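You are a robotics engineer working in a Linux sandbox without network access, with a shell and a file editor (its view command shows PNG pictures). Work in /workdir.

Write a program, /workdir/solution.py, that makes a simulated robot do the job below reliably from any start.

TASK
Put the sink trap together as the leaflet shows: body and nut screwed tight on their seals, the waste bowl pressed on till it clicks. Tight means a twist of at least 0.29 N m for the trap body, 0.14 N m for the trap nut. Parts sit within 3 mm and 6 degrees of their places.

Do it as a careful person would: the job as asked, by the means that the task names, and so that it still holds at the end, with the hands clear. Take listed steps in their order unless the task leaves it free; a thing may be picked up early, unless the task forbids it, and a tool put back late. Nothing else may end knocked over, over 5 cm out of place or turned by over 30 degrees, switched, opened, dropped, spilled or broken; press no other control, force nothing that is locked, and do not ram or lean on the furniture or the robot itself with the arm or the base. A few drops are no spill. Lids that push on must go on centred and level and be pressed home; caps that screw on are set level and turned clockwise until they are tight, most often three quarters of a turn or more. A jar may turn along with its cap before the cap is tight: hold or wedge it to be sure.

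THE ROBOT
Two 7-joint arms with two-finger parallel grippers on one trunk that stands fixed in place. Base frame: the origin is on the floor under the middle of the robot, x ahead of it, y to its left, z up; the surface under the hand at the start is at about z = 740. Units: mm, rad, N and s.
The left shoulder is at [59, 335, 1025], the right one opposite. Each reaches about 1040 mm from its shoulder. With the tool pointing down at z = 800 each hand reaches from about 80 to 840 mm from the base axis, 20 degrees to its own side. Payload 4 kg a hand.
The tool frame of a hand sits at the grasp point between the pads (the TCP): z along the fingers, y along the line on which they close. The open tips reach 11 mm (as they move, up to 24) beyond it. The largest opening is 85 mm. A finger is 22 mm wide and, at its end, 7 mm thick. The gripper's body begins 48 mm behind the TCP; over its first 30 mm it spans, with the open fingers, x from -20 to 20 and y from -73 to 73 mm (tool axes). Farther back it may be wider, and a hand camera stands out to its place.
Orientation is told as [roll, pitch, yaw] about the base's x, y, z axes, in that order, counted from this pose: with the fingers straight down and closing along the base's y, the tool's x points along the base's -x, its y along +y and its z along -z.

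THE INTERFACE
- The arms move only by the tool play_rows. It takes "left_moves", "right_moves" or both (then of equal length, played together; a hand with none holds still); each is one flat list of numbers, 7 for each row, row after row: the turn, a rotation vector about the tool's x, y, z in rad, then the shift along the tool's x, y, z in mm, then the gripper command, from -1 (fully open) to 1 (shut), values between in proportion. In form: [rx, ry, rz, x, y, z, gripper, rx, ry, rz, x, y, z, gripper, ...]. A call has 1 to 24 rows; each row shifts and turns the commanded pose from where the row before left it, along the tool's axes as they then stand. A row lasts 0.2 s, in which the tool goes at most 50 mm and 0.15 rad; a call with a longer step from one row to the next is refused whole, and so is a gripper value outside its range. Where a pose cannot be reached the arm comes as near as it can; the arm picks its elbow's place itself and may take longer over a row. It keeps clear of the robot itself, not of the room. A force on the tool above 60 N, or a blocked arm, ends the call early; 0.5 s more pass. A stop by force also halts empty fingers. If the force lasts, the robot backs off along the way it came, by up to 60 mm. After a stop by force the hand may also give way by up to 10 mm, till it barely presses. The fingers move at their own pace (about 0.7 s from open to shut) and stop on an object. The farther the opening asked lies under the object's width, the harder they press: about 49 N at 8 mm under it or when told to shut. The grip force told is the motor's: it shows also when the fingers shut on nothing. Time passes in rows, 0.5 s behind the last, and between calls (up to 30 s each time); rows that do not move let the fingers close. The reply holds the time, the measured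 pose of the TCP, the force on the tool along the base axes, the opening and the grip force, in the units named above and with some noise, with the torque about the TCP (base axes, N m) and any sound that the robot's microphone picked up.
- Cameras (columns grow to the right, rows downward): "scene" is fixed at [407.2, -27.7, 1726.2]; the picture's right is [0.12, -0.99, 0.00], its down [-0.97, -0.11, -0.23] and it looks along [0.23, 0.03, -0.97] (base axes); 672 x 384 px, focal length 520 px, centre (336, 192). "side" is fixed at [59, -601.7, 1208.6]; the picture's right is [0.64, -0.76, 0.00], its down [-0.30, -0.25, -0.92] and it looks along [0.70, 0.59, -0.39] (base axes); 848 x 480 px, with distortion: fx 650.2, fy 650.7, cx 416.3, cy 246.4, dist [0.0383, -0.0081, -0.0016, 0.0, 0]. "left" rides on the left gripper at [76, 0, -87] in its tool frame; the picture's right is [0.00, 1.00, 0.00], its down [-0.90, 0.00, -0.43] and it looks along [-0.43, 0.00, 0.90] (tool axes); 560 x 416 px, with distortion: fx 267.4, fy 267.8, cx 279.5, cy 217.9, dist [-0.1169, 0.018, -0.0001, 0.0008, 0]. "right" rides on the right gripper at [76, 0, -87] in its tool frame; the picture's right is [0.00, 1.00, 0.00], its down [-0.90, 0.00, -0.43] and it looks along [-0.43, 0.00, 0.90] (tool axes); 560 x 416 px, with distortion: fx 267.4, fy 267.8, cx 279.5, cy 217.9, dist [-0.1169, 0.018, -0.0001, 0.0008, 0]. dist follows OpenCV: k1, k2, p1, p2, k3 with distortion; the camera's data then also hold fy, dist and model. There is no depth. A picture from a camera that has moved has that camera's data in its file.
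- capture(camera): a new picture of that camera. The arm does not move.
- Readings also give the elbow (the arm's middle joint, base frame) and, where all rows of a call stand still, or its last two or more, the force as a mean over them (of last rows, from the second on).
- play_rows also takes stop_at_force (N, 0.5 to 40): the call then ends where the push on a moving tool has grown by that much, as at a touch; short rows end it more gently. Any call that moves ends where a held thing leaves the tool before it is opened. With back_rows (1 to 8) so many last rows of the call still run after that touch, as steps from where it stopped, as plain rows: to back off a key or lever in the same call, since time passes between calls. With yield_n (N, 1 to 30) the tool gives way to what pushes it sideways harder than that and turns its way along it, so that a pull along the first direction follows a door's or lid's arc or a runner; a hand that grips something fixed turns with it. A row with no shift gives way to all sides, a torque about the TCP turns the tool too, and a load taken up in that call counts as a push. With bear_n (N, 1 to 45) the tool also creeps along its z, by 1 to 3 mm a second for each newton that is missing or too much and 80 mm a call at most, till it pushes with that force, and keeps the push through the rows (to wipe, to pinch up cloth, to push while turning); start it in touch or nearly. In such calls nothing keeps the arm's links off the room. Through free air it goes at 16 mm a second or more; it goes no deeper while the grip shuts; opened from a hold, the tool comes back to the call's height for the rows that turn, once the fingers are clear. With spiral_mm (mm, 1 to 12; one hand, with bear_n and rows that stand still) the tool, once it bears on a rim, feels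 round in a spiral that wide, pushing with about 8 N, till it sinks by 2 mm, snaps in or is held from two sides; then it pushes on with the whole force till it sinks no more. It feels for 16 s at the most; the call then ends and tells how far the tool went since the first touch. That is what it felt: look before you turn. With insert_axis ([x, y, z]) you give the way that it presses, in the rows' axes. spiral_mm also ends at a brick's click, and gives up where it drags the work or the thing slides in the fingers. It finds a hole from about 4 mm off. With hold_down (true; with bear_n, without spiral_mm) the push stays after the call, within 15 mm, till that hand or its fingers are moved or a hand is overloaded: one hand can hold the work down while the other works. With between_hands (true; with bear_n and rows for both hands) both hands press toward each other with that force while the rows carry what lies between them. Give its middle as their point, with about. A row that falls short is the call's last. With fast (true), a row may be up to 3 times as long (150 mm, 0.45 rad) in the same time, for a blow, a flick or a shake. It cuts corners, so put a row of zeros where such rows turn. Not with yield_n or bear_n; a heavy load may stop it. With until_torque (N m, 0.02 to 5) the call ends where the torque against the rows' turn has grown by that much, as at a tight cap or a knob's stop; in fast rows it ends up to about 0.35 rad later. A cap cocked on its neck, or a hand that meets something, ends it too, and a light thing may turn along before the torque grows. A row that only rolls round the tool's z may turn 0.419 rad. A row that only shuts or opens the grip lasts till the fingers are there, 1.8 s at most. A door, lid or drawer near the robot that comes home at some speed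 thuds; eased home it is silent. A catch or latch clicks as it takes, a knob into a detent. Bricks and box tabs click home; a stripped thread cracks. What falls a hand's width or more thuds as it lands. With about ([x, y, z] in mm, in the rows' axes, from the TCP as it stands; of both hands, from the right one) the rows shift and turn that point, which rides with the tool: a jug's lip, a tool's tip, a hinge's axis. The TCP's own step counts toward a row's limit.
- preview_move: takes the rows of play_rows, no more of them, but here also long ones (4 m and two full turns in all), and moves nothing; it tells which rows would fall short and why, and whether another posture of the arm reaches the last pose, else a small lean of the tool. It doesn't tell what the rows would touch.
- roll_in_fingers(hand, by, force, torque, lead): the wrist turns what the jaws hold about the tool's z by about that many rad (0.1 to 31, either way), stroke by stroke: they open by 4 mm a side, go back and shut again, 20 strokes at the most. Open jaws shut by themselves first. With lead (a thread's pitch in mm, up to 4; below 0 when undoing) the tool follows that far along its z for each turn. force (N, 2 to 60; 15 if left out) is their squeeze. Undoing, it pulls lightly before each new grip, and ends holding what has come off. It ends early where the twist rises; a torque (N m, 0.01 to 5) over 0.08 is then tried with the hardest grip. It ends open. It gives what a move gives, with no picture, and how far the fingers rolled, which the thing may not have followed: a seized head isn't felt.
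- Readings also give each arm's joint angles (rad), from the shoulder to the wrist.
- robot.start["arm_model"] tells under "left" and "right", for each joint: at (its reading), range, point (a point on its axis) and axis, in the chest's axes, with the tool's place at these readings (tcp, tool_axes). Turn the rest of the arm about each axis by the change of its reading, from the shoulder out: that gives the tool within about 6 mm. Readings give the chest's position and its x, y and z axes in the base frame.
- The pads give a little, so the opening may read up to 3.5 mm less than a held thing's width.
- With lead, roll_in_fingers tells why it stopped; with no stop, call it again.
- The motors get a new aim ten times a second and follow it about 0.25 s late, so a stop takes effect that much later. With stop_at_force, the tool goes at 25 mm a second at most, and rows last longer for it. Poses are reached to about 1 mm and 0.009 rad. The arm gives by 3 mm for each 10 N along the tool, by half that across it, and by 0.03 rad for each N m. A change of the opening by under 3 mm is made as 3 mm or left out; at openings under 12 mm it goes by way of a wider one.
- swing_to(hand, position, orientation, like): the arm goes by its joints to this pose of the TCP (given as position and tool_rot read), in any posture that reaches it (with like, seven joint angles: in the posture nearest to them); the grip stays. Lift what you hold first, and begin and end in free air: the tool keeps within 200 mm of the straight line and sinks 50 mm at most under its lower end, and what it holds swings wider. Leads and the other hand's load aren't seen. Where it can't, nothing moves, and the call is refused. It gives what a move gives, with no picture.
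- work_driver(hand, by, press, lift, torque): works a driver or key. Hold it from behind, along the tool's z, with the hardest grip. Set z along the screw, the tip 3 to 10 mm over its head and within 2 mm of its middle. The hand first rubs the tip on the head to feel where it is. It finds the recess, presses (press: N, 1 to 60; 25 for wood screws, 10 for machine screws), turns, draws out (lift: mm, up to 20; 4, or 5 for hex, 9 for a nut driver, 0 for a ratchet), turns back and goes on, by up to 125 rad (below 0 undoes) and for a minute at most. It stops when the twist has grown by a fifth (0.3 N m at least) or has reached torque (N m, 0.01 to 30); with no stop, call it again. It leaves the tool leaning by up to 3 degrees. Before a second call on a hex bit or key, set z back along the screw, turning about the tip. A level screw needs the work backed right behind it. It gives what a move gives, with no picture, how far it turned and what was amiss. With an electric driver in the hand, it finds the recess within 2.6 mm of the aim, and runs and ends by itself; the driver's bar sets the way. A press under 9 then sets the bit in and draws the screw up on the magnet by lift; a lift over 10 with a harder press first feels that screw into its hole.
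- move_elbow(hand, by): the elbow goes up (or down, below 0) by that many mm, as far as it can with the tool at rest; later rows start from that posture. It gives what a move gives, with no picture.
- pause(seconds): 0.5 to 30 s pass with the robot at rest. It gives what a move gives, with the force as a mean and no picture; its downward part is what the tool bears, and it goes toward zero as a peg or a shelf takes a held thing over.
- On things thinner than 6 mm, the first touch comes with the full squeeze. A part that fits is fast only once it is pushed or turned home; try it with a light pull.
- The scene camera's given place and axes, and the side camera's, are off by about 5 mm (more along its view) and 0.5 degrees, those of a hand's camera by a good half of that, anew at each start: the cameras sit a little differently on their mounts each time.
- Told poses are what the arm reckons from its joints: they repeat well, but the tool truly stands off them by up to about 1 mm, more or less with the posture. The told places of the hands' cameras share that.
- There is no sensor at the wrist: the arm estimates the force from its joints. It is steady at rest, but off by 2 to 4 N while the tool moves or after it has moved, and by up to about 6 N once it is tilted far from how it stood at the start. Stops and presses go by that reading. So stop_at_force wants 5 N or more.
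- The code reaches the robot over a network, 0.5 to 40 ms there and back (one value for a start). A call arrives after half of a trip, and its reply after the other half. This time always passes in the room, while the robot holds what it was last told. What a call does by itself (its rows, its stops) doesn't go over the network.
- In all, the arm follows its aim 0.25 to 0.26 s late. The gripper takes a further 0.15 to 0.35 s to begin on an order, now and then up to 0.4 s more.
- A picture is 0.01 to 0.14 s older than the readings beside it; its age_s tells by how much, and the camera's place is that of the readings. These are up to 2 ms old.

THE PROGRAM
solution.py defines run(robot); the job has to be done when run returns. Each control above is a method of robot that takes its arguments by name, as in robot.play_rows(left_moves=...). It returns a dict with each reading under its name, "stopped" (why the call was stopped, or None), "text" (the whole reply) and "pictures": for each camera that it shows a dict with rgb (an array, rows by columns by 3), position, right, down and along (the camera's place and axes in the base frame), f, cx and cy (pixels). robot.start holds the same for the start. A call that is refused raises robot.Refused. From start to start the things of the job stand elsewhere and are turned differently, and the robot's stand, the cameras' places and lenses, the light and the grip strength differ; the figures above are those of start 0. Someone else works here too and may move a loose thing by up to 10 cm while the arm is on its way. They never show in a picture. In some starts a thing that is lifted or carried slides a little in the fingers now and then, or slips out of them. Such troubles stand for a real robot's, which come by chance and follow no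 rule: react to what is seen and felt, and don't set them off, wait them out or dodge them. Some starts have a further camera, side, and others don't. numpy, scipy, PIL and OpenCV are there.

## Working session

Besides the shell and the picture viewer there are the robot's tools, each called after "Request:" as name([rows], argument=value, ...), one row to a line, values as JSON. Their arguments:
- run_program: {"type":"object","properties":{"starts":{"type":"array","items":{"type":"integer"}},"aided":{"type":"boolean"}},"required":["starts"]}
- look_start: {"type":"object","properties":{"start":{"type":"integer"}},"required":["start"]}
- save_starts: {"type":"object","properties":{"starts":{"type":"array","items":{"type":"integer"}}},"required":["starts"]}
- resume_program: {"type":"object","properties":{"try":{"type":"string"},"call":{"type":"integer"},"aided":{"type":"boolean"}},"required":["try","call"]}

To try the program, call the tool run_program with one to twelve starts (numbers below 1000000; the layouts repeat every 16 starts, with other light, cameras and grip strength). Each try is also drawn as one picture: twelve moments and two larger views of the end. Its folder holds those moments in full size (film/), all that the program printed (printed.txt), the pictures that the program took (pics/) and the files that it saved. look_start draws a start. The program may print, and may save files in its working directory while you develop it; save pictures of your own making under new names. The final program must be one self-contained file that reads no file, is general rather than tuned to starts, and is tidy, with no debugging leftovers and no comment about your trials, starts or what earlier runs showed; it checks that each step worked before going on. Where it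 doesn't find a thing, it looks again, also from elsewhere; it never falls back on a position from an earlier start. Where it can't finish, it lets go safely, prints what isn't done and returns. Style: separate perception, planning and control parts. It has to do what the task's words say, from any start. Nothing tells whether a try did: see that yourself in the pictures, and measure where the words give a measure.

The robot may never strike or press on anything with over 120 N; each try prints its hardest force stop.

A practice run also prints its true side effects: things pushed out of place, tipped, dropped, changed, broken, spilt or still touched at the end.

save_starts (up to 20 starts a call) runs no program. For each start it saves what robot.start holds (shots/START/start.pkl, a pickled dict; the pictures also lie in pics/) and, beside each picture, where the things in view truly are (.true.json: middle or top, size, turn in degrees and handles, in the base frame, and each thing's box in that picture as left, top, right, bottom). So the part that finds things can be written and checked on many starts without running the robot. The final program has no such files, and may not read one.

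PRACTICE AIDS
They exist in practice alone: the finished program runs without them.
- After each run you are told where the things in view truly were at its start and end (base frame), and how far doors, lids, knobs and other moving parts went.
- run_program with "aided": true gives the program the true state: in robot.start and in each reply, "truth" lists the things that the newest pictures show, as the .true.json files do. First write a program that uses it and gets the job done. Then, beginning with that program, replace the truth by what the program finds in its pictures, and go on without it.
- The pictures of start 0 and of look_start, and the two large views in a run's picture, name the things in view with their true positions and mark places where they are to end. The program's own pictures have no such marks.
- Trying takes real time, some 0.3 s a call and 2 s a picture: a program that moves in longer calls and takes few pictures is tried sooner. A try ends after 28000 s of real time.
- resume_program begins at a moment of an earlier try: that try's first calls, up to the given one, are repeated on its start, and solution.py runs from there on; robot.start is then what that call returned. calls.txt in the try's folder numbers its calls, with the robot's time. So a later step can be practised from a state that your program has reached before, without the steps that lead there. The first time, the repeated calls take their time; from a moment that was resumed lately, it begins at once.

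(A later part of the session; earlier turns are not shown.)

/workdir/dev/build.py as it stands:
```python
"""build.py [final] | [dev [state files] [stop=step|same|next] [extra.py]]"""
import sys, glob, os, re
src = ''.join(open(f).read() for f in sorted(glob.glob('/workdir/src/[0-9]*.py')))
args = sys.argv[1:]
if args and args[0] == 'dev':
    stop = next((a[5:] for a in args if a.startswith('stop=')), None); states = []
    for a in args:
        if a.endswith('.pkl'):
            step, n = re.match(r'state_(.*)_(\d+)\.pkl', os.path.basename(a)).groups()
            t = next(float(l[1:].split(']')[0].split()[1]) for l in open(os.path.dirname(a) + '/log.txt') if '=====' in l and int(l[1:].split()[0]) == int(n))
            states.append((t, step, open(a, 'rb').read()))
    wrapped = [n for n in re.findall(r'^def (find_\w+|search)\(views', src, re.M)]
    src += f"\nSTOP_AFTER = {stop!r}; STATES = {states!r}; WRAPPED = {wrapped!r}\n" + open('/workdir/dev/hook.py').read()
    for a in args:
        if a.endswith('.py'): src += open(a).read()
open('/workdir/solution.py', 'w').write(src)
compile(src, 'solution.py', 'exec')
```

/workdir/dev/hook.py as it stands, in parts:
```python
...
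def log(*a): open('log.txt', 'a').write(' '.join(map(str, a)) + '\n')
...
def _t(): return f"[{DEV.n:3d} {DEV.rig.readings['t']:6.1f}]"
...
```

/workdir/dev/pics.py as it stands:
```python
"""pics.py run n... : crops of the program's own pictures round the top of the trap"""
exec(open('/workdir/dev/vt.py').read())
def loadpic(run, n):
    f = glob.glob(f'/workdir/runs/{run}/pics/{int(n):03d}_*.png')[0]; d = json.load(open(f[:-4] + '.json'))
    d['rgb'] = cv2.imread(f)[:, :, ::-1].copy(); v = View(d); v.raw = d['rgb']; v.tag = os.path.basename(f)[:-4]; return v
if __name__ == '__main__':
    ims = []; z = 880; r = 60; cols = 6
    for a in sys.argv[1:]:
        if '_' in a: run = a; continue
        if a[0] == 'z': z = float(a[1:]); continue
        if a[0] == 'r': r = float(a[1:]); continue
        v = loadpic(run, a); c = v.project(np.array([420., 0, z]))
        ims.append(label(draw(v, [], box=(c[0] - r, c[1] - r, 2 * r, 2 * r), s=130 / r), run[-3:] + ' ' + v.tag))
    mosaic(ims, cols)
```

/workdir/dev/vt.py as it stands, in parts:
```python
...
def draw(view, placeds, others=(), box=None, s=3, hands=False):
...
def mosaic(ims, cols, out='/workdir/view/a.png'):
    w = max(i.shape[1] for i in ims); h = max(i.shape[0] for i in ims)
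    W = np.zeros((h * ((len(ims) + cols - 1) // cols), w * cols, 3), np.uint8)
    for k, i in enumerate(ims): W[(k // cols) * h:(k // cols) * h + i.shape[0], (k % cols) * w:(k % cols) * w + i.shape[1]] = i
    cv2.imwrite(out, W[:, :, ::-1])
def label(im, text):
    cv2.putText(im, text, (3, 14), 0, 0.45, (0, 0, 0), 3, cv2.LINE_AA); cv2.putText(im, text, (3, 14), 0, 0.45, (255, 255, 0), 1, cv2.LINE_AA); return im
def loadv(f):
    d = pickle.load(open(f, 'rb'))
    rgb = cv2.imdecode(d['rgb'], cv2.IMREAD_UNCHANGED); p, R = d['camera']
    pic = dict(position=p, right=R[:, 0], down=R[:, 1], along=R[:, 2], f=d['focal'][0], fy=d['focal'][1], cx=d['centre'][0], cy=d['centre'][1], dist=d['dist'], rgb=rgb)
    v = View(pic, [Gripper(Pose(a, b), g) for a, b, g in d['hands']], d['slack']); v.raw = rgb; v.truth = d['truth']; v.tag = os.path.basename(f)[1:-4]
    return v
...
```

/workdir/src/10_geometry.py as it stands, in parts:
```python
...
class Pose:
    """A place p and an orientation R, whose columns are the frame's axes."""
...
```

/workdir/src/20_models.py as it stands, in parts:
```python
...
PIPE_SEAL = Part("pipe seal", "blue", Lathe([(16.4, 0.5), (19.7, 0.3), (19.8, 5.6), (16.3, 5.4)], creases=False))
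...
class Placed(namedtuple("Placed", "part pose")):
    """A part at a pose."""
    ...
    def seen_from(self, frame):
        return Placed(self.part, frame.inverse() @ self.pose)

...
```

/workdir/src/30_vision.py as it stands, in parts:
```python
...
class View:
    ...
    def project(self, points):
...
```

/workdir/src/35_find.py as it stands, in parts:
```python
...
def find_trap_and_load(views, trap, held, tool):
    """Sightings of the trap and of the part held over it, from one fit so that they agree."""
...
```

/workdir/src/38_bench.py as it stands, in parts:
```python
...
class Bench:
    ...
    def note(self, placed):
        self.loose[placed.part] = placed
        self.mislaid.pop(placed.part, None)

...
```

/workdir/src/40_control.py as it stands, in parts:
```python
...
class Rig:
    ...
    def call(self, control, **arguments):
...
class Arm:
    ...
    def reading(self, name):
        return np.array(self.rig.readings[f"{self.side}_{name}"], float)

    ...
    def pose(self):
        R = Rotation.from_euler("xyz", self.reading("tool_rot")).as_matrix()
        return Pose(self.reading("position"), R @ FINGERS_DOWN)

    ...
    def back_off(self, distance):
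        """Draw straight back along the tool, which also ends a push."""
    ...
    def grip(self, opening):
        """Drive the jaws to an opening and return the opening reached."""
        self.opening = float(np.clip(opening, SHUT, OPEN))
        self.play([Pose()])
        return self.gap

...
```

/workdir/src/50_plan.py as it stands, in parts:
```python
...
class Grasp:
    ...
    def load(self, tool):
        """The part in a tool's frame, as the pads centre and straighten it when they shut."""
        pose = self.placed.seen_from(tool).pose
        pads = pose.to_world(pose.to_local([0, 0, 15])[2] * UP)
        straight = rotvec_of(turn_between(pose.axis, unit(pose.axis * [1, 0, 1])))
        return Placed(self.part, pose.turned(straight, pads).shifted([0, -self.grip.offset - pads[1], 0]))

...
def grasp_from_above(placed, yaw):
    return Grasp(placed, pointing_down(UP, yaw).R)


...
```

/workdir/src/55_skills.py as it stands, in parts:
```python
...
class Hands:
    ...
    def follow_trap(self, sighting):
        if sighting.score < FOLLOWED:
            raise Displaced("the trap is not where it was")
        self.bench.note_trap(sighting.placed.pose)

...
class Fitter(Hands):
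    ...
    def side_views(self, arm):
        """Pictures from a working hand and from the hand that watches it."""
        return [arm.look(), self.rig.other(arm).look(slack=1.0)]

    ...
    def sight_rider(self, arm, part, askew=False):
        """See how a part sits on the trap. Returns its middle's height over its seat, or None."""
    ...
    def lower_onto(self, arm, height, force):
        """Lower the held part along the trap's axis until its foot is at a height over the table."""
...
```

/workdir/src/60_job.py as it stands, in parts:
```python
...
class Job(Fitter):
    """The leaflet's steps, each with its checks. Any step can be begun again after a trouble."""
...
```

```bash
cd /workdir; for r in 104 105 107; do echo == $r; cat runs/055_start$r/printed.txt | head -20; done; sed -n 270,312p runs/055_start105/calls.txt | cut -c1-220; ls runs/055_start105/pics | tr '\n' ' '
```

```text
== 104
The trap body is tight: 0.58 N m.
fit pipe seal: the pipe seal does not go down to its seat
fit pipe seal: the left arm was stopped: stopped in row 19 (left hand): the force on the tool passed its limit at 65 N (the readings are from after the stop); the commanded pose is now the measured one
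fit pipe seal: the left arm was stopped: stopped in row 5 (left hand): the force on the tool passed its limit at 83 N (the readings are from after the stop); the commanded pose is now the measured one
fit pipe seal: the left arm was stopped: stopped in row 5 (left hand): the force on the tool passed its limit at 89 N (the readings are from after the stop); the commanded pose is now the measured one
fit pipe seal: the left arm was stopped: stopped in row 5 (left hand): the force on the tool passed its limit at 96 N (the readings are from after the stop); the commanded pose is now the measured one
fit pipe seal: the left arm was stopped: stopped in row 5 (left hand): the force on the tool passed its limit at 98 N (the readings are from after the stop); the commanded pose is now the measured one
fit pipe seal: the left arm was stopped: stopped in row 5 (left hand): the force on the tool passed its limit at 88 N (the readings are from after the stop); the commanded pose is now the measured one
fit pipe seal: the left arm was stopped: stopped in row 5 (left hand): the force on the tool passed its limit at 89 N (the readings are from after the stop); the commanded pose is now the measured one
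stand clear: the left arm was stopped: stopped in row 5 (left hand): the force on the tool passed its limit at 96 N (the readings are from after the stop); the commanded pose is now the measured one
stand clear: the left arm was stopped: stopped in row 5 (left hand): the force on the tool passed its limit at 82 N (the readings are from after the stop); the commanded pose is now the measured one
stand clear: the left arm was stopped: stopped in row 5 (left hand): the force on the tool passed its limit at 92 N (the readings are from after the stop); the commanded pose is now the measured one
stand clear: the left arm was stopped: stopped in row 5 (left hand): the force on the tool passed its limit at 96 N (the readings are from after the stop); the commanded pose is now the measured one
stand clear: the left arm was stopped: stopped in row 5 (left hand): the force on the tool passed its limit at 86 N (the readings are from after the stop); the commanded pose is now the measured one
stand clear: the left arm was stopped: stopped in row 5 (left hand): the force on the tool passed its limit at 73 N (the readings are from after the stop); the commanded pose is now the measured one
stand clear: the left arm was stopped: stopped in row 5 (left hand): the force on the tool passed its limit at 98 N (the readings are from after the stop); the commanded pose is now the measured one
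stand clear: the left arm was stopped: stopped in row 5 (left hand): the force on the tool passed its limit at 83 N (the readings are from after the stop); the commanded pose is now the measured one
Not done: fit pipe seal, fit nut, fit bowl, fit strainer, fit stopper, stand clear
== 105
The trap body is tight: 0.63 N m.
fit pipe seal: the pipe seal does not go down to its seat
fit pipe seal: the pipe seal slipped out of the fingers
fit pipe seal: the trap is not where it was
fit pipe seal: the trap is not where it was
fit pipe seal: the trap is not where it was
fit pipe seal: the trap is not where it was
fit pipe seal: the trap is not where it was
fit pipe seal: the trap is not where it was
Not done: fit pipe seal, fit nut, fit bowl, fit strainer, fit stopper, stand clear
== 107
set out cup: the trap cup is no longer where it was
The trap body is tight: 0.58 N m.
fit pipe seal: the pipe seal does not sit on the trap as it should
fit pipe seal: the pipe seal was not found
fit pipe seal: the pipe seal was not found
fit pipe seal: the pipe seal was not found
fit pipe seal: the pipe seal was not found
fit pipe seal: the pipe seal was not found
fit pipe seal: the pipe seal was not found
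fit pipe seal: the pipe seal was not found
Not done: fit pipe seal, fit nut, fit bowl, fit strainer, fit stopper, stand clear
270 450.7 s play_rows
271 452.2 s play_rows
272 453.5 s play_rows
273 454.9 s play_rows
274 458.2 s play_rows
275 461.4 s play_rows
276 461.4 s capture
277 461.5 s capture
278 463.4 s play_rows
279 464.1 s play_rows
280 464.2 s capture
281 464.2 s capture
282 466.6 s play_rows
283 467.7 s play_rows
284 469.1 s play_rows
285 469.1 s capture
286 469.2 s capture
287 471.3 s play_rows
288 472.6 s play_rows
289 473.4 s play_rows
290 474.1 s play_rows
291 474.9 s play_rows
292 476.7 s play_rows
293 479.2 s play_rows
294 481.8 s play_rows
295 484.3 s play_rows
296 486.9 s play_rows
297 489.4 s play_rows
298 490.5 s play_rows
299 491.7 s play_rows
300 492.6 s play_rows
301 493.8 s play_rows
302 494.7 s play_rows
303 494.8 s capture
304 494.8 s capture
305 496.5 s play_rows
306 497.5 s play_rows
307 499.8 s play_rows
308 502.4 s play_rows
309 504.9 s play_rows
310 507.4 s play_rows
311 510.0 s play_rows
312 511.1 s play_rows
000_left.json 000_left.png 000_right.json 000_right.png 000_scene.json 000_scene.png 000_side.json 000_side.png 007_left.json 007_left.png 009_right.json 009_right.png 013_left.json 013_left.png 015_left.json 015_left.png 020_left.json 020_left.png 034_left.json 034_left.png 037_left.json 037_left.png 039_left.json 039_left.png 042_left.json 042_left.png 044_left.json 044_left.png 051_right.json 051_right.png 054_right.json 054_right.png 056_right.json 056_right.png 059_right.json 059_right.png 062_right.json 062_right.png 070_left.json 070_left.png 076_left.json 076_left.png 083_left.json 083_left.png 084_right.json 084_right.png 089_left.json 089_left.png 090_right.json 090_right.png 094_left.json 094_left.png 095_right.json 095_right.png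 108_left.json 108_left.png 109_right.json 109_right.png 112_left.json 112_left.png 117_left.json 117_left.png 127_left.json 127_left.png 128_right.json 128_right.png 132_left.json 132_left.png 133_right.json 133_right.png 139_left.json 139_left.png 140_right.json 140_right.png 151_left.json 151_left.png 152_right.json 152_right.png 165_left.json 165_left.png 166_right.json 166_right.png 177_left.json 177_left.png 178_right.json 178_right.png 190_left.json 190_left.png 191_right.json 191_right.png 203_left.json 203_left.png 204_right.json 204_right.png 216_left.json 216_left.png 217_right.json 217_right.png 221_left.json 221_left.png 222_right.json 222_right.png 233_left.json 233_left.png 234_right.json 234_right.png 257_left.json 257_left.png 258_right.json 258_right.png 269_left.json 269_left.png 270_right.json 270_right.png 275_left.json 275_left.png 280_left.json 280_left.png 288_left.json 288_left.png 289_right.json 289_right.png 292_left.json 292_left.png 293_right.json 293_right.png 298_left.json 298_left.png 299_right.json 299_right.png 303_left.json 303_left.png 308_left.json 308_left.png 315_left.json 315_left.png 316_right.json 316_right.png 319_left.json 319_left.png 320_right.json 320_right.png 325_left.json 325_left.png 326_right.json 326_right.png 344_left.json 344_left.png 345_right.json 345_right.png 358_left.json 358_left.png 359_right.json 359_right.png 375_left.json 375_left.png 376_right.json 376_right.png 387_left.json 387_left.png 388_right.json 388_right.png 407_left.json 407_left.png 408_right.json 408_right.png 426_left.json 426_left.png 428_left.json 428_left.png 430_left.json 430_left.png 437_left.json 437_left.png 439_right.json 439_right.png 441_left.json 441_left.png 443_right.json 443_right.png 445_left.json 445_left.png 447_right.json 447_right.png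 449_left.json 449_left.png 451_right.json 451_right.png 453_left.json 453_left.png 456_right.json 456_right.png 458_left.json 458_left.png 460_right.json 460_right.png 462_left.json 462_left.png 464_right.json 464_right.png 468_left.json 468_left.png 470_left.json 470_left.png 472_left.json 472_left.png 474_left.json 474_left.png 475_left.json 475_left.png 476_right.json 476_right.png 482_left.json 482_left.png 484_left.json 484_left.png 486_left.json 486_left.png 492_left.json 492_left.png 497_left.json 497_left.png 498_left.json 498_left.png 499_right.json 499_right.png 505_left.json 505_left.png 507_left.json 507_left.png 509_left.json 509_left.png 515_left.json 515_left.png 520_left.json 520_left.png 521_left.json 521_left.png 522_right.json 522_right.png 528_left.json 528_left.png 530_left.json 530_left.png 532_left.json 532_left.png 538_left.json 538_left.png 543_left.json 543_left.png 544_left.json 544_left.png 545_right.json 545_right.png 551_left.json 551_left.png 553_left.json 553_left.png 555_left.json 555_left.png 561_left.json 561_left.png 566_left.json 566_left.png 567_left.json 567_left.png 568_right.json 568_right.png 574_left.json 574_left.png 576_left.json 576_left.png 578_left.json 578_left.png 584_left.json 584_left.png 589_left.json 589_left.png 590_left.json 590_left.png 591_right.json 591_right.png 597_left.json 597_left.png 599_left.json 599_left.png 601_left.json 601_left.png 
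```

```bash
cd /workdir; ls runs | tail -40 | tr '\n' ' '; r=$(ls -d runs/*/ | while read d; do [ -f $d/moves.txt ] && grep -q "===== fit_nut" $d/log.txt && grep -q "===== fit_pipe_seal" $d/log.txt && echo $d; done | tail -1); echo $r; sed -n '/===== fit_pipe_seal/,/===== fit_nut/p' $r/log.txt | cut -c1-250; a=$(grep "===== fit_pipe_seal" $r/log.txt | head -1 | tr -d '[' | awk '{print $1}'); b=$(grep "===== fit_nut" $r/log.txt | head -1| tr -d '[' | awk '{print $1}'); awk -v a=$a -v b=$b '{n=$0; sub(/^\[ */,"",n); n+=0; if(n>=b-36&&n<=b) print}' $r/moves.txt | sed 's/ j\[.*//' | cut -c1-230
```

```text
043_start23 043_start24 043_start25 043_start29 043_start30 043_start31 044_start32 044_start33 044_start34 044_start35 044_start36 044_start37 044_start38 044_start39 044_start42 044_start43 044_start44 044_start47 045_start32 046_start35 047_start36 048_start34 049_start32 050_start32 051_start37 052_start36 053_start33 054_start33 055_start100 055_start101 055_start102 055_start103 055_start104 055_start105 055_start106 055_start107 055_start108 055_start109 055_start110 055_start111 runs/044_start47/
[373  641.4] ===== fit_pipe_seal
[376  645.9]   find_near 376l 0.0s: seal 0.87 [569.5 183.9 752. ] tilt0.0 err[ 0.5 -0.1 -0.2] tt0
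[381  652.6]   find_near 381l 0.0s: seal 0.76 [569.2 184.  752.1] tilt0.0 err[ 0.2 -0.  -0.1] tt0
[387  661.3] INJECT drop pipe seal 6/20 [476.3  68.9 766.6] bottom 764 gap 0.0
[387  661.3] TROUBLE the pipe seal was let go
[387  661.3] >>> fit pipe seal: the pipe seal was let go
[391  666.1] ===== fit_pipe_seal
[398  675.9]   search 394l,396l,398l 0.2s: seal 0.87 [498.7  99.4 752.6] tilt0.0 err[-0.3  0.4  0.4] tt0
[398  675.9]   d_leaning 394l,396l,398l 0.2s: seal 0.88 [498.4  99.4 753. ] tilt0.4 err[-0.6  0.4  0.8] tt0
[403  683.9]   find_near 403l 0.0s: seal 0.75 [498.8  99.4 752.6] tilt0.0 err[-0.2  0.4  0.4] tt0
[410  692.7]   _and_load 409l,410r 0.8s: trap 0.61 [421.4  -0.1 739.9] tilt0.0 sp-89 err[ 0.4 -0.1 -0.1] tt0 || seal 0.62 [421.   -1.1 924.6] tilt0.5 err[ 0.  -0.1 -0.6] tt0
[413  694.7]   _and_load 412l,413r 0.8s: trap 0.61 [421.6  -0.3 740.1] tilt0.0 sp-89 err[ 0.6 -0.3  0.1] tt0 || seal 0.64 [421.9  -0.2 913.4] tilt0.5 err[ 0.9 -0.3 -0.8] tt0
[418  699.4]   and_rider 417l,418r 0.5s: trap 0.64 [421.1   0.4 739.9] tilt0.0 sp-89 err[ 0.1 -0.6 -0.1] tt0 || seal 0.79 [421.    0.5 908.4] tilt2.8 err[-0.   0.3 -0.8] tt3
   ! [425  712.9] play l n3  [422.7, -0.3, 884.3] [-0.001, -0.003, 0.004] F[-0.1, -0.4, 1.9] T-0.02 g34.0 stopped in row 2 (left hand): the held thing left the tool; the commanded pose is now the measured one 
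[430  716.3]   and_rider 429l,430r 0.5s: trap 0.68 [421.1  -0.3 739.8] tilt0.0 sp-89 err[ 0.1 -0.3 -0.2] tt0 || seal 0.71 [421.4  -0.6 854. ] tilt1.4 err[ 0.4  0.4 -1.2] tt0
[431  718.0] ===== fit_nut
[395  672.8] play l n16  [455.5, -0.9, 889.4] [0.0, -0.002, 0.002] F[0.2, -0.5, 1.2] T0.1 g85.2  
[397  675.9] play l n12  [475.9, 69.0, 890.2] [-0.002, -0.002, 0.0] F[0.5, -0.5, 0.9] T0.01 g84.8  
[400  678.4] play l n1  [476.0, 69.0, 890.2] [-0.002, -0.002, 0.002] F[0.5, -0.5, 1.0] T0.0 g18.4  
[401  679.7] play l n4  [499.4, 115.5, 890.0] [-0.002, -0.002, 0.002] F[0.2, -1.7, -0.3] T-0.16 g18.4  
[402  683.9] play l n18 {'stop_at_force': 10.0} [498.9, 116.0, 801.5] [0.0, -0.002, 0.0] F[0.3, -0.9, 1.1] T-0.05 g18.4  
[404  684.7] play l n1  [499.0, 116.1, 801.8] [-0.002, -0.002, 0.002] F[0.3, -0.8, 1.1] T-0.05 g18.4  
[405  686.2] play l n5 {'stop_at_force': 7.0} [499.2, 115.0, 777.5] [0.0, 0.0, -0.007] F[0.6, 0.2, -0.4] T-0.11 g18.4  
[406  687.4] play l n1  [499.2, 115.0, 777.5] [0.0, 0.0, -0.007] F[0.6, 0.3, -0.3] T-0.11 g7.1  
[407  688.7] play l n4  [499.5, 114.7, 789.7] [0.0, 0.0, -0.007] F[-0.1, -0.3, -0.1] T-0.21 g6.8  
[408  692.7] play l n17  [420.9, 15.0, 950.0] [0.003, 0.004, 0.002] F[0.3, -0.5, 1.2] T-0.02 g6.8  
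[411  694.7] play l n3  [421.5, 15.7, 939.3] [0.012, 0.004, 0.002] F[0.3, -0.9, 0.9] T0.05 g6.8  
[414  696.9] play l n4 {'stop_at_force': 5.0} [421.8, 15.6, 935.6] [0.012, 0.004, 0.002] F[-0.8, -1.3, 0.8] T0.02 g6.8  
[415  698.0] play l n1  [421.8, 15.6, 935.4] [0.012, 0.004, 0.002] F[-0.3, -0.4, 0.1] T-0.09 g18.0  
[416  699.4] play l n4  [421.8, 15.0, 960.2] [0.01, 0.004, 0.002] F[0.2, -0.6, 0.4] T-0.25 g18.0  
[419  701.2] play l n1  [421.8, 15.1, 959.8] [0.012, 0.004, 0.002] F[0.2, -0.7, 0.4] T-0.25 g34.0  
[420  702.5] play l n4  [421.4, 0.6, 941.7] [0.002, -0.004, 0.004] F[1.6, 1.2, 0.2] T-0.07 g34.0  
[421  704.0] play l n24 {'stop_at_force': 8.0} [421.7, 0.4, 937.3] [0.002, -0.004, 0.004] F[0.9, -0.7, 1.3] T-0.13 g34.0 stopped in row 5 (left hand): the force on the tool changed by as much as was asked; the commanded pose now l
[422  706.6] play l n10 {'bear_n': 12} [421.6, -0.3, 934.7] [-0.004, -0.009, 0.004] F[0.9, 0.1, 11.2] T-0.08 g34.3  
[423  709.1] play l n10 {'bear_n': 20} [422.0, -0.0, 912.8] [-0.002, -0.009, 0.004] F[0.1, -1.2, 10.4] T-0.04 g34.3  
[424  711.6] play l n10 {'bear_n': 28} [421.8, -1.0, 883.6] [0.002, -0.014, 0.004] F[-2.4, 3.9, 27.1] T0.04 g35.5  
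[425  712.9] play l n3  [422.7, -0.3, 884.3] [-0.001, -0.003, 0.004] F[-0.1, -0.4, 1.9] T-0.02 g34.0 stopped in row 2 (left hand): the held thing left the tool; the commanded pose is now the measured one 
[426  713.8] play l n2  [421.5, -1.3, 888.9] [-0.002, -0.014, 0.003] F[-0.6, -1.0, 0.4] T-0.02 g34.0  
[427  715.0] play l n1  [421.5, -1.2, 889.0] [-0.002, -0.014, 0.003] F[-0.6, -1.0, 0.5] T-0.02 g46.8  
[428  716.3] play l n4  [421.0, -1.1, 951.8] [-0.003, -0.014, 0.001] F[-0.6, -0.3, -0.1] T-0.22 g46.8  
[431  718.0] paus r n0 {'seconds': 0.5} [421.4, -115.2, 860.9] [-0.009, 1.416, -1.583] F[0.0, -1.4, -0.4] T0.17 g85.2  grep: runs/031_start5//log.txt: No such file or directory
grep: runs/032_start5//log.txt: No such file or directory
grep: runs/033_start5//log.txt: No such file or directory
grep: runs/034_start5//log.txt: No such file or directory
grep: runs/035_start0//log.txt: No such file or directory
grep: runs/035_start3//log.txt: No such file or directory
grep: runs/035_start8//log.txt: No such file or directory
grep: runs/036_start0//log.txt: No such file or directory
grep: runs/037_start0//log.txt: No such file or directory
grep: runs/038_start0//log.txt: No such file or directory
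grep: runs/038_start1//log.txt: No such file or directory
grep: runs/038_start10//log.txt: No such file or directory
grep: runs/038_start11//log.txt: No such file or directory
grep: runs/038_start12//log.txt: No such file or directory
grep: runs/038_start2//log.txt: No such file or directory
grep: runs/038_start3//log.txt: No such file or directory
grep: runs/038_start4//log.txt: No such file or directory
grep: runs/038_start6//log.txt: No such file or directory
grep: runs/038_start7//log.txt: No such file or directory
grep: runs/038_start8//log.txt: No such file or directory
grep: runs/038_start9//log.txt: No such file or directory
```

```bash
cd /workdir; for d in runs/04[1-4]_*; do [ -f $d/log.txt ] || continue; echo -n "${d#runs/}: "; sed -n '/===== fit_pipe_seal/,/===== fit_nut/p' $d/log.txt | grep -E "_and_load|and_rider" | sed -E 's/.*(_and_load|and_rider).*trap [0-9.]+ \[([^]]*)\].*\|\| seal [0-9.]+ \[([^]]*)\] tilt([0-9.]+).*/\1 \2 \3 \4/' | awk '{printf "%s(%.1f %.1f %.0f t%.0f) ", ($1=="_and_load"?"L":"R"), $5-$2, $6-$3, $7, $8}'; echo; done
```

```text
041_start11: 
041_start6: 
042_start11: L(0.0 -0.3 926 t0) L(0.2 0.4 915 t1) R(0.4 -0.3 909 t0) R(0.4 -0.3 854 t1) 
042_start6: L(-1.0 -0.6 925 t0) L(0.8 -0.1 915 t1) R(0.1 -0.8 909 t0) R(0.0 -0.6 854 t3) 
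043_start16: L(-0.2 -0.1 925 t1) L(0.2 0.7 914 t0) R(-0.2 0.0 909 t1) R(0.1 -0.6 854 t2) 
043_start17: L(0.4 -0.5 924 t0) L(-0.1 -0.3 915 t1) R(0.0 -0.8 910 t0) R(0.2 -0.4 855 t3) 
043_start18: L(-0.3 0.4 925 t1) L(0.1 0.2 915 t1) R(-0.1 0.0 909 t1) R(0.1 -0.3 854 t2) 
043_start19: L(-0.3 -1.0 924 t1) L(0.1 -0.3 915 t0) R(-0.1 0.5 908 t4) R(0.1 -0.7 854 t1) 
043_start20: L(0.2 0.1 924 t0) L(0.0 0.2 913 t0) R(-0.1 0.2 909 t0) R(0.2 -0.5 854 t2) 
043_start21: L(-1.6 0.5 923 t0) L(0.4 0.5 916 t0) R(0.1 -1.1 909 t0) R(0.3 -0.8 854 t2) 
043_start23: L(1.4 0.3 925 t1) L(0.0 0.0 914 t0) R(0.1 0.2 909 t0) R(0.0 -0.2 855 t3) 
043_start24: L(0.2 -0.9 925 t0) L(0.2 0.1 914 t0) R(0.4 0.1 909 t1) R(0.3 -0.3 856 t4) 
043_start25: L(-0.4 -1.1 925 t1) L(-0.6 -0.5 914 t0) R(0.1 0.3 910 t1) R(0.1 -0.3 856 t5) 
043_start29: L(0.5 -1.5 925 t0) L(0.8 0.7 915 t0) L(0.4 -0.1 916 t0) R(0.4 -0.9 910 t0) R(0.3 -0.3 854 t2) 
043_start30: L(-0.3 0.1 926 t0) L(0.4 0.4 916 t0) R(0.8 -0.7 909 t1) R(0.3 -0.4 855 t4) 
043_start31: L(-0.3 0.2 925 t1) L(-0.4 0.1 915 t1) R(-0.7 0.3 910 t1) R(0.2 -0.6 854 t2) 
044_start32: 
044_start33: L(1.1 -0.5 924 t1) L(0.3 -0.4 914 t1) R(0.4 -0.3 909 t1) R(0.3 -0.3 856 t5) 
044_start34: 
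044_start35: L(-1.9 -0.6 924 t1) L(0.4 0.0 915 t1) R(0.4 0.4 908 t5) R(0.1 -0.7 854 t2) 
044_start36: R(7.9 0.0 894 t0) 
044_start37: 
044_start38: L(-1.4 0.4 924 t0) L(0.1 0.2 916 t1) R(-0.2 -0.7 909 t1) R(0.0 -0.7 854 t2) 
044_start39: L(-1.3 -0.3 925 t1) L(-1.3 0.5 916 t0) L(0.2 -0.2 916 t0) R(-0.7 -0.6 913 t5) R(-0.2 -0.2 856 t4) 
044_start42: L(-0.6 0.4 925 t1) L(0.0 0.3 916 t0) R(0.5 0.5 909 t1) R(0.4 -0.3 854 t2) 
044_start43: L(-0.3 0.4 926 t2) L(-0.7 -0.7 916 t0) R(0.3 0.4 909 t2) R(0.4 -0.4 854 t1) 
044_start44: L(-1.5 -0.8 925 t1) L(0.3 0.0 914 t1) R(0.3 -0.5 909 t1) R(0.3 -0.6 854 t3) 
044_start47: L(-0.4 -1.0 925 t0) L(0.3 0.1 913 t0) R(-0.1 0.1 908 t3) R(0.3 -0.3 854 t1) 
```

```bash
cd /workdir; python3 dev/pics.py z905 r45 055_start105 315 316 319 320 325 326 344 345 358 359 375 376
```

```text
(no output)
```

View /workdir/view/a.png

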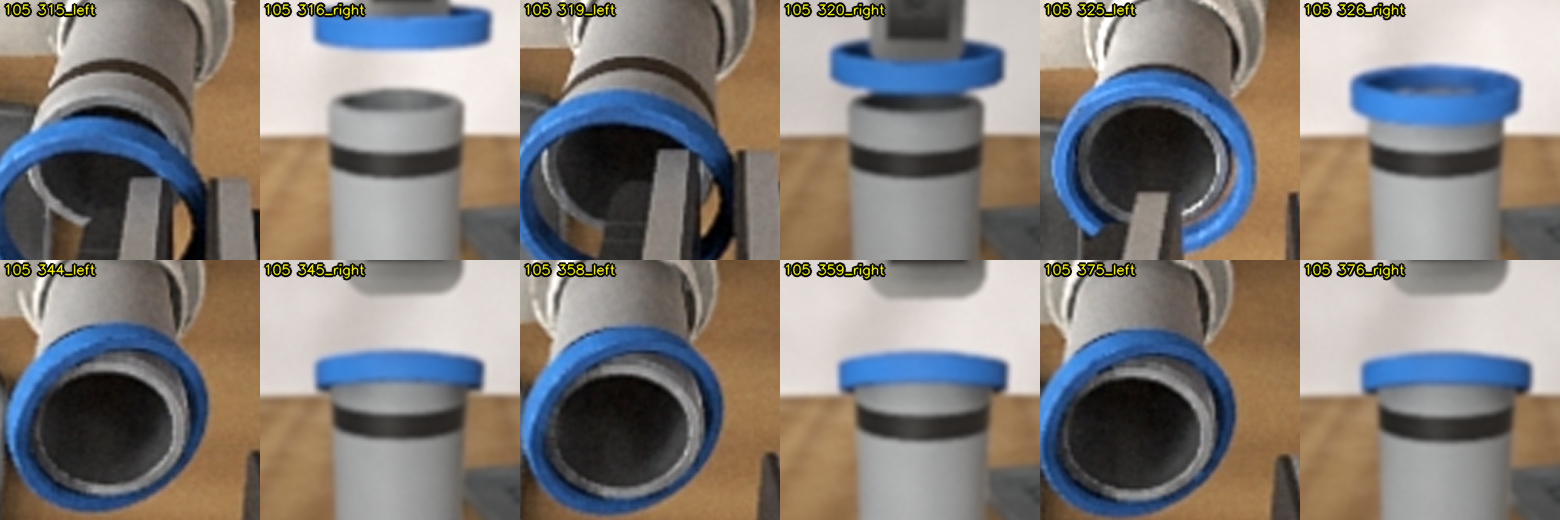

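```bash
cd /workdir; sed -n 284,295p runs/055_start104/calls.txt; sed -n 300,311p runs/055_start107/calls.txt
cat > dev/x_seal1.py <<'EOF'

def _setup(robot):
    job = Job(robot); arm = job.left; b = job.bench
    b.loose.pop(PIPE_SEAL, None)
    g = grasp_from_above(Placed(PIPE_SEAL, Pose([0, 0, 0])), 0.0)
    arm.grasp = g; arm.load = g.load(g.pose)
    return job, arm, b
def _seeload(job, arm):
    trap, held = find_trap_and_load(job.side_views(arm), job.bench.trap, arm.held, arm.pose)
    job.follow_trap(trap); arm.load = held.placed.seen_from(arm.pose)
    log('   ring-trap', (held.placed.pose.p - trap.placed.pose.p).round(2).tolist(), 'in hand', arm.load.pose.p.round(2).tolist(), 'tips', round(arm.fingertips, 2))
def _force(job, arm, tag):
    job.rig.call('pause', seconds=0.6); log(_t(), tag, 'pos', arm.pose.p.round(2).tolist(), 'tips', round(arm.fingertips, 2), 'F', arm.reading('wrist_force').round(2).tolist(), 'gap', arm.gap)
def _run(robot):
    job, arm, b = _setup(robot)
    _seeload(job, arm); _force(job, arm, 'before')
    job.lower_onto(arm, b.trap.part.height - 2, 8.0)
    _force(job, arm, 'lowered'); job.side_views(arm)
    b.note(arm.held); arm.load = None
    arm.grip(18); _force(job, arm, 'opened'); job.side_views(arm)
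    arm.back_off(25); _force(job, arm, 'risen')
    job.sight_rider(arm, PIPE_SEAL)
EOF
S="runs/055_start105/state_fit_pipe_seal_286.pkl runs/055_start104/state_fit_pipe_seal_294.pkl runs/055_start107/state_fit_pipe_seal_310.pkl"; python3 dev/build.py dev $S dev/x_seal1.py
```

```text
284 451.7 s play_rows
285 452.4 s play_rows
286 453.2 s play_rows
287 453.9 s play_rows
288 453.9 s capture
289 453.9 s capture
290 456.2 s play_rows
291 457.3 s play_rows
292 458.6 s play_rows
293 458.6 s capture
294 458.6 s capture
295 460.3 s play_rows
300 492.3 s play_rows
301 493.1 s play_rows
302 493.8 s play_rows
303 494.5 s play_rows
304 494.6 s capture
305 494.6 s capture
306 497.3 s play_rows
307 498.4 s play_rows
308 499.8 s play_rows
309 499.8 s capture
310 499.9 s capture
311 501.6 s play_rows
```

Request:
resume_program(try="055_start105", call=281, aided=true)

```text
start 105: the program ran to its end; ended at 474 s after 15 calls; force stops 0; side effects: none; picture: runs/056_start105/film.png
truly, at the start (base frame, mm): trap cup middle [587.0, 71.0, 767.0], turned 73.0 degrees; cup seal middle [547.0, 267.0, 754.0], turned -77.0 degrees; dip pipe middle [648.0, 276.0, 794.0], turned -77.0 degrees; pipe seal middle [526.0, 361.0, 755.0], turned -77.0 degrees; waste strainer middle [636.0, -116.0, 752.0], turned -97.0 degrees; waste stopper middle [529.0, -198.0, 760.0], turned -97.0 degrees; trap body middle [619.0, 366.0, 781.0], turned -77.0 degrees; trap nut middle [541.0, -102.0, 755.0], turned -97.0 degrees; waste bowl middle [625.0, -208.0, 765.0], turned -97.0 degrees; parts tray middle [583.0, 325.0, 746.0], turned -77.0 degrees; parts tray middle [583.0, -156.0, 746.0], turned -97.0 degrees
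truly, at the end (base frame, mm): trap cup middle [420.0, 1.0, 767.0], turned 69.0 degrees; cup seal middle [421.0, 0.0, 779.0], turned -87.0 degrees; dip pipe middle [420.0, 0.0, 861.0], turned -78.0 degrees; pipe seal middle [420.0, 1.0, 913.0], turned -77.0 degrees; waste strainer middle [636.0, -116.0, 752.0], turned -97.0 degrees; waste stopper middle [529.0, -198.0, 760.0], turned -97.0 degrees; trap body middle [420.0, -13.0, 818.0], turned -89.0 degrees; trap nut middle [541.0, -102.0, 755.0], turned -97.0 degrees; waste bowl middle [625.0, -208.0, 765.0], turned -97.0 degrees; parts tray middle [583.0, -156.0, 746.0], turned -97.0 degrees; parts tray middle [583.0, 325.0, 746.0], turned -77.0 degrees
```

Request:
resume_program(try="055_start104", call=289, aided=true)

```text
start 104: the program ran to its end; ended at 463 s after 15 calls; force stops 0; side effects: none; picture: runs/057_start104/film.png
truly, at the start (base frame, mm): trap cup middle [632.0, -28.0, 767.0], turned -149.0 degrees; cup seal middle [571.0, 190.0, 754.0], turned -109.0 degrees; dip pipe middle [662.0, 145.0, 794.0], turned -109.0 degrees; pipe seal middle [602.0, 281.0, 755.0], turned -109.0 degrees; waste strainer middle [678.0, -196.0, 752.0], turned -85.0 degrees; waste stopper middle [590.0, -297.0, 760.0], turned -85.0 degrees; trap body middle [684.0, 237.0, 781.0], turned -109.0 degrees; trap nut middle [582.0, -201.0, 755.0], turned -85.0 degrees; waste bowl middle [686.0, -287.0, 765.0], turned -85.0 degrees; parts tray middle [634.0, -245.0, 746.0], turned -85.0 degrees; parts tray middle [632.0, 220.0, 746.0], turned -109.0 degrees
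truly, at the end (base frame, mm): trap cup middle [421.0, 0.0, 767.0], turned -126.0 degrees; cup seal middle [422.0, 0.0, 779.0], turned -85.0 degrees; dip pipe middle [421.0, 0.0, 861.0], turned -109.0 degrees; pipe seal middle [421.0, 2.0, 912.0], turned -110.0 degrees; waste strainer middle [678.0, -196.0, 752.0], turned -85.0 degrees; waste stopper middle [590.0, -297.0, 760.0], turned -85.0 degrees; trap body middle [421.0, -13.0, 818.0], turned -89.0 degrees; trap nut middle [582.0, -201.0, 755.0], turned -85.0 degrees; waste bowl middle [686.0, -287.0, 765.0], turned -85.0 degrees; parts tray middle [634.0, -245.0, 746.0], turned -85.0 degrees; parts tray middle [632.0, 220.0, 746.0], turned -109.0 degrees
```

Request:
resume_program(try="055_start107", call=305, aided=true)

```text
start 107: the program ran to its end; ended at 504 s after 15 calls; force stops 0; side effects: none; picture: runs/058_start107/film.png
truly, at the start (base frame, mm): trap cup middle [652.0, 49.0, 767.0], turned -21.0 degrees; cup seal middle [647.0, 170.0, 754.0], turned -95.0 degrees; dip pipe middle [745.0, 147.0, 794.0], turned -95.0 degrees; pipe seal middle [655.0, 265.0, 755.0], turned -95.0 degrees; waste strainer middle [738.0, -168.0, 752.0], turned -84.0 degrees; waste stopper middle [652.0, -271.0, 760.0], turned -84.0 degrees; trap body middle [746.0, 242.0, 781.0], turned -95.0 degrees; trap nut middle [642.0, -175.0, 755.0], turned -84.0 degrees; waste bowl middle [747.0, -259.0, 765.0], turned -84.0 degrees; parts tray middle [695.0, -218.0, 746.0], turned -84.0 degrees
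truly, at the end (base frame, mm): trap cup middle [421.0, 1.0, 767.0], turned -12.0 degrees; cup seal middle [421.0, 1.0, 779.0], turned -89.0 degrees; dip pipe middle [421.0, 0.0, 861.0], turned -95.0 degrees; pipe seal middle [421.0, 1.0, 912.0], turned -91.0 degrees; waste strainer middle [738.0, -168.0, 752.0], turned -84.0 degrees; waste stopper middle [652.0, -271.0, 760.0], turned -84.0 degrees; trap body middle [421.0, -13.0, 818.0], turned -89.0 degrees; trap nut middle [642.0, -175.0, 755.0], turned -84.0 degrees; waste bowl middle [747.0, -259.0, 765.0], turned -84.0 degrees; parts tray middle [695.0, -218.0, 746.0], turned -84.0 degrees; parts tray middle [699.0, 213.0, 746.0], turned -95.0 degrees
```

```bash
cd /workdir; for r in 056_start105 057_start104 058_start107; do echo == $r; cut -c1-260 runs/$r/log.txt | grep -v "^  T"; sed 's/ j\[.*//' runs/$r/moves.txt | cut -c1-200; done
```

```text
== 056_start105
[288  464.2]   _and_load 287l,288r 0.8s: trap 0.65 [420.2  -0.2 739.9] tilt0.0 sp-89 err[ 0.2 -0.2 -0.1] tt0 || seal 0.70 [420.1  -0.3 916.2] tilt0.3 err[ 0.1 -0.3  0. ] tt1
   ring-trap [-0.09, -0.09, 176.36] in hand [-0.24, -16.35, 25.55] tips 917.64
[289  466.3] before pos [420.1, 15.6, 942.1] tips 917.65 F [1.2, 2.6, 2.5] gap 6.8
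[291  468.9] lowered pos [420.2, 16.2, 935.7] tips 911.25 F [1.3, 2.2, 2.7] gap 6.8
[295  471.1] opened pos [420.5, 16.4, 936.0] tips 911.61 F [0.7, 3.1, 4.0] gap 17.9
[299  473.7] risen pos [420.1, 15.2, 960.0] tips 935.61 F [0.3, 1.7, 0.8] gap 17.9
[301  473.7]   and_rider 300l,301r 0.5s: trap 0.64 [419.9  -0.1 740. ] tilt0.0 sp-89 err[-0.1 -1.1 -0. ] tt0 || seal 0.74 [419.9   0.4 909.1] tilt1.0 err[-0.1 -0.7 -1.1] tt1
real 19 cpu 2 pics 8
[289  466.3] paus r n0 {'seconds': 0.6} [420.0, -115.2, 860.5] [0.016, 1.419, -1.557] F[-0.3, 3.2, 4.0] T-0.13 g85.1  
[290  467.8] play l n5 {'stop_at_force': 5.0} [420.1, 16.2, 935.7] [0.021, 0.011, 0.003] F[1.3, 2.1, 2.2] T0.07 g6.8  
[291  468.9] paus r n0 {'seconds': 0.6} [420.0, -115.2, 860.5] [0.016, 1.419, -1.557] F[-0.2, 3.2, 4.1] T-0.11 g85.1  
[294  470.0] play l n1  [420.5, 16.4, 936.0] [0.019, 0.009, 0.003] F[0.7, 3.1, 4.1] T0.08 g17.9  
[295  471.1] paus r n0 {'seconds': 0.6} [420.0, -115.2, 860.6] [0.016, 1.419, -1.557] F[-0.2, 3.2, 4.0] T-0.12 g85.1  
[298  472.6] play l n4  [419.9, 15.3, 960.2] [0.021, 0.011, 0.003] F[1.3, 1.3, 1.0] T0.04 g17.9  
[299  473.7] paus r n0 {'seconds': 0.6} [420.0, -115.2, 860.5] [0.014, 1.419, -1.557] F[-0.2, 3.3, 4.1] T-0.11 g85.1  
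== 057_start104
[296  453.9]   _and_load 295l,296r 0.8s: trap 0.63 [421.4  -0.  739.9] tilt0.0 sp-89 err[ 0.4 -0.  -0.1] tt0 || seal 0.60 [421.6   1.1 914.7] tilt2.1 err[ 0.6 -0.  -0.5] tt1
   ring-trap [0.22, 1.08, 174.77] in hand [0.01, -15.78, 25.01] tips 915.64
[297  455.9] before pos [421.7, 16.3, 940.1] tips 915.64 F [-0.6, 1.1, -0.2] gap 7.3
[299  458.3] lowered pos [421.5, 16.2, 935.3] tips 910.84 F [0.0, 0.7, 2.5] gap 7.3
[303  460.6] opened pos [421.6, 16.6, 935.8] tips 911.42 F [-0.2, 1.4, 3.9] gap 18.1
[307  463.0] risen pos [420.9, 15.8, 958.8] tips 934.42 F [-0.2, 0.1, -0.7] gap 18.1
[309  463.0]   and_rider 308l,309r 0.6s: trap 0.63 [421.4   0.1 739.9] tilt0.0 sp-89 err[ 0.4  0.1 -0.1] tt0 || seal 0.71 [421.6   1.3 907.8] tilt5.9 err[ 0.6 -0.4 -1.4] tt6
real 23 cpu 2 pics 8
[297  455.9] paus r n0 {'seconds': 0.6} [421.4, -114.9, 860.9] [0.026, 1.419, -1.545] F[-0.5, -1.8, -1.7] T0.04 g84.8  
[298  457.2] play l n4 {'stop_at_force': 5.0} [421.5, 16.2, 935.3] [0.024, 0.002, 0.0] F[0.0, 0.3, 2.4] T0.1 g7.3  
[299  458.3] paus r n0 {'seconds': 0.6} [421.4, -114.9, 860.9] [0.028, 1.419, -1.543] F[-0.4, -1.8, -1.8] T0.06 g84.8  
[302  459.5] play l n1  [421.6, 16.5, 936.0] [0.024, 0.002, 0.0] F[-0.3, 1.3, 4.1] T0.07 g18.1  
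[303  460.6] paus r n0 {'seconds': 0.6} [421.4, -114.9, 860.9] [0.028, 1.419, -1.543] F[-0.4, -1.9, -1.9] T0.07 g84.8  
[306  461.9] play l n4  [420.8, 15.8, 958.8] [0.024, 0.002, 0.0] F[-0.3, 0.0, -0.6] T0.01 g18.1  
[307  463.0] paus r n0 {'seconds': 0.6} [421.4, -114.9, 860.9] [0.028, 1.419, -1.543] F[-0.3, -1.8, -1.9] T0.07 g84.8  
== 058_start107
[312  494.6]   _and_load 311l,312r 0.7s: trap 0.64 [420.5  -0.1 739.9] tilt0.0 sp-89 err[-0.5 -0.1 -0.1] tt0 || seal 0.62 [420.4  -0.5 915.9] tilt0.5 err[-0.7 -0.5 -0.3] tt1
   ring-trap [-0.15, -0.41, 175.97] in hand [-0.2, -16.64, 25.17] tips 917.04
[313  496.6] before pos [420.2, 15.5, 941.3] tips 916.84 F [-0.9, 0.0, -0.4] gap 7.2
[315  499.4] lowered pos [420.2, 15.6, 935.7] tips 911.24 F [-0.9, -0.1, 0.2] gap 7.2
[319  501.6] opened pos [420.3, 15.7, 937.0] tips 912.62 F [-1.0, 0.1, 2.2] gap 18.0
[323  504.2] risen pos [420.1, 15.3, 960.4] tips 936.02 F [-1.4, 0.5, -0.7] gap 18.0
[325  504.2]   and_rider 324l,325r 0.6s: trap 0.64 [420.5  -0.1 739.8] tilt0.0 sp-89 err[-0.5 -1.1 -0.2] tt0 || seal 0.78 [420.7   0.8 908.7] tilt2.3 err[-0.2 -0.1 -0.5] tt2
real 28 cpu 2 pics 8
[313  496.6] paus r n0 {'seconds': 0.6} [420.6, -114.7, 861.2] [-0.017, 1.421, -1.59] F[1.2, -3.9, 5.2] T-0.68 g85.2  
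[314  498.3] play l n5 {'stop_at_force': 5.0} [420.2, 15.6, 935.7] [0.028, 0.002, -0.002] F[-1.1, -0.2, 0.3] T-0.04 g7.2 stopped in row 5 (left hand): the force on the tool changed by as much as was a
[315  499.4] paus r n0 {'seconds': 0.6} [420.6, -114.7, 861.2] [-0.017, 1.421, -1.59] F[1.4, -3.9, 5.0] T-0.66 g85.2  
[318  500.5] play l n1  [420.3, 15.7, 937.0] [0.028, 0.0, 0.0] F[-1.1, 0.3, 2.3] T-0.07 g18.0  
[319  501.6] paus r n0 {'seconds': 0.6} [420.5, -114.7, 861.2] [-0.017, 1.421, -1.59] F[1.2, -4.0, 5.0] T-0.68 g85.2  
[322  503.1] play l n4  [420.1, 15.2, 960.9] [0.028, 0.0, -0.002] F[-1.3, 0.6, -0.5] T-0.08 g18.0  
[323  504.2] paus r n0 {'seconds': 0.6} [420.6, -114.7, 861.2] [-0.017, 1.421, -1.59] F[1.1, -3.7, 5.1] T-0.69 g85.2  
```

```bash
cd /workdir; cat > dev/vv.py <<'EOF'
"""vv.py [zH rR cN] run tag... : crops of a dev run's views round the top of the trap"""
exec(open('/workdir/dev/vt.py').read())
ims = []; z = 905; r = 45; cols = 6
for a in sys.argv[1:]:
    if '_' in a: run = glob.glob('/workdir/runs/' + a + '*')[0]; continue
    if a[0] == 'z': z = float(a[1:]); continue
    if a[0] == 'r': r = float(a[1:]); continue
    if a[0] == 'c': cols = int(a[1:]); continue
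    for f in (sorted(glob.glob(f'{run}/v*[lr].pkl')) if a == 'all' else sorted(glob.glob(f'{run}/v*l.pkl')) if a == 'left' else glob.glob(f'{run}/v{a}*.pkl')):
        v = loadv(f); c = v.project(np.array([420., 0, z]))
        ims.append(label(draw(v, [], box=(c[0] - r, c[1] - r, 2 * r, 2 * r), s=1560 / cols / 2 / r), os.path.basename(run)[:3] + ' ' + os.path.basename(f)[1:-4]))
mosaic(ims, cols)
EOF
python3 dev/vv.py z900 r55 c4 056_ left 057_ left 058_ left
```

```text
(no output)
```

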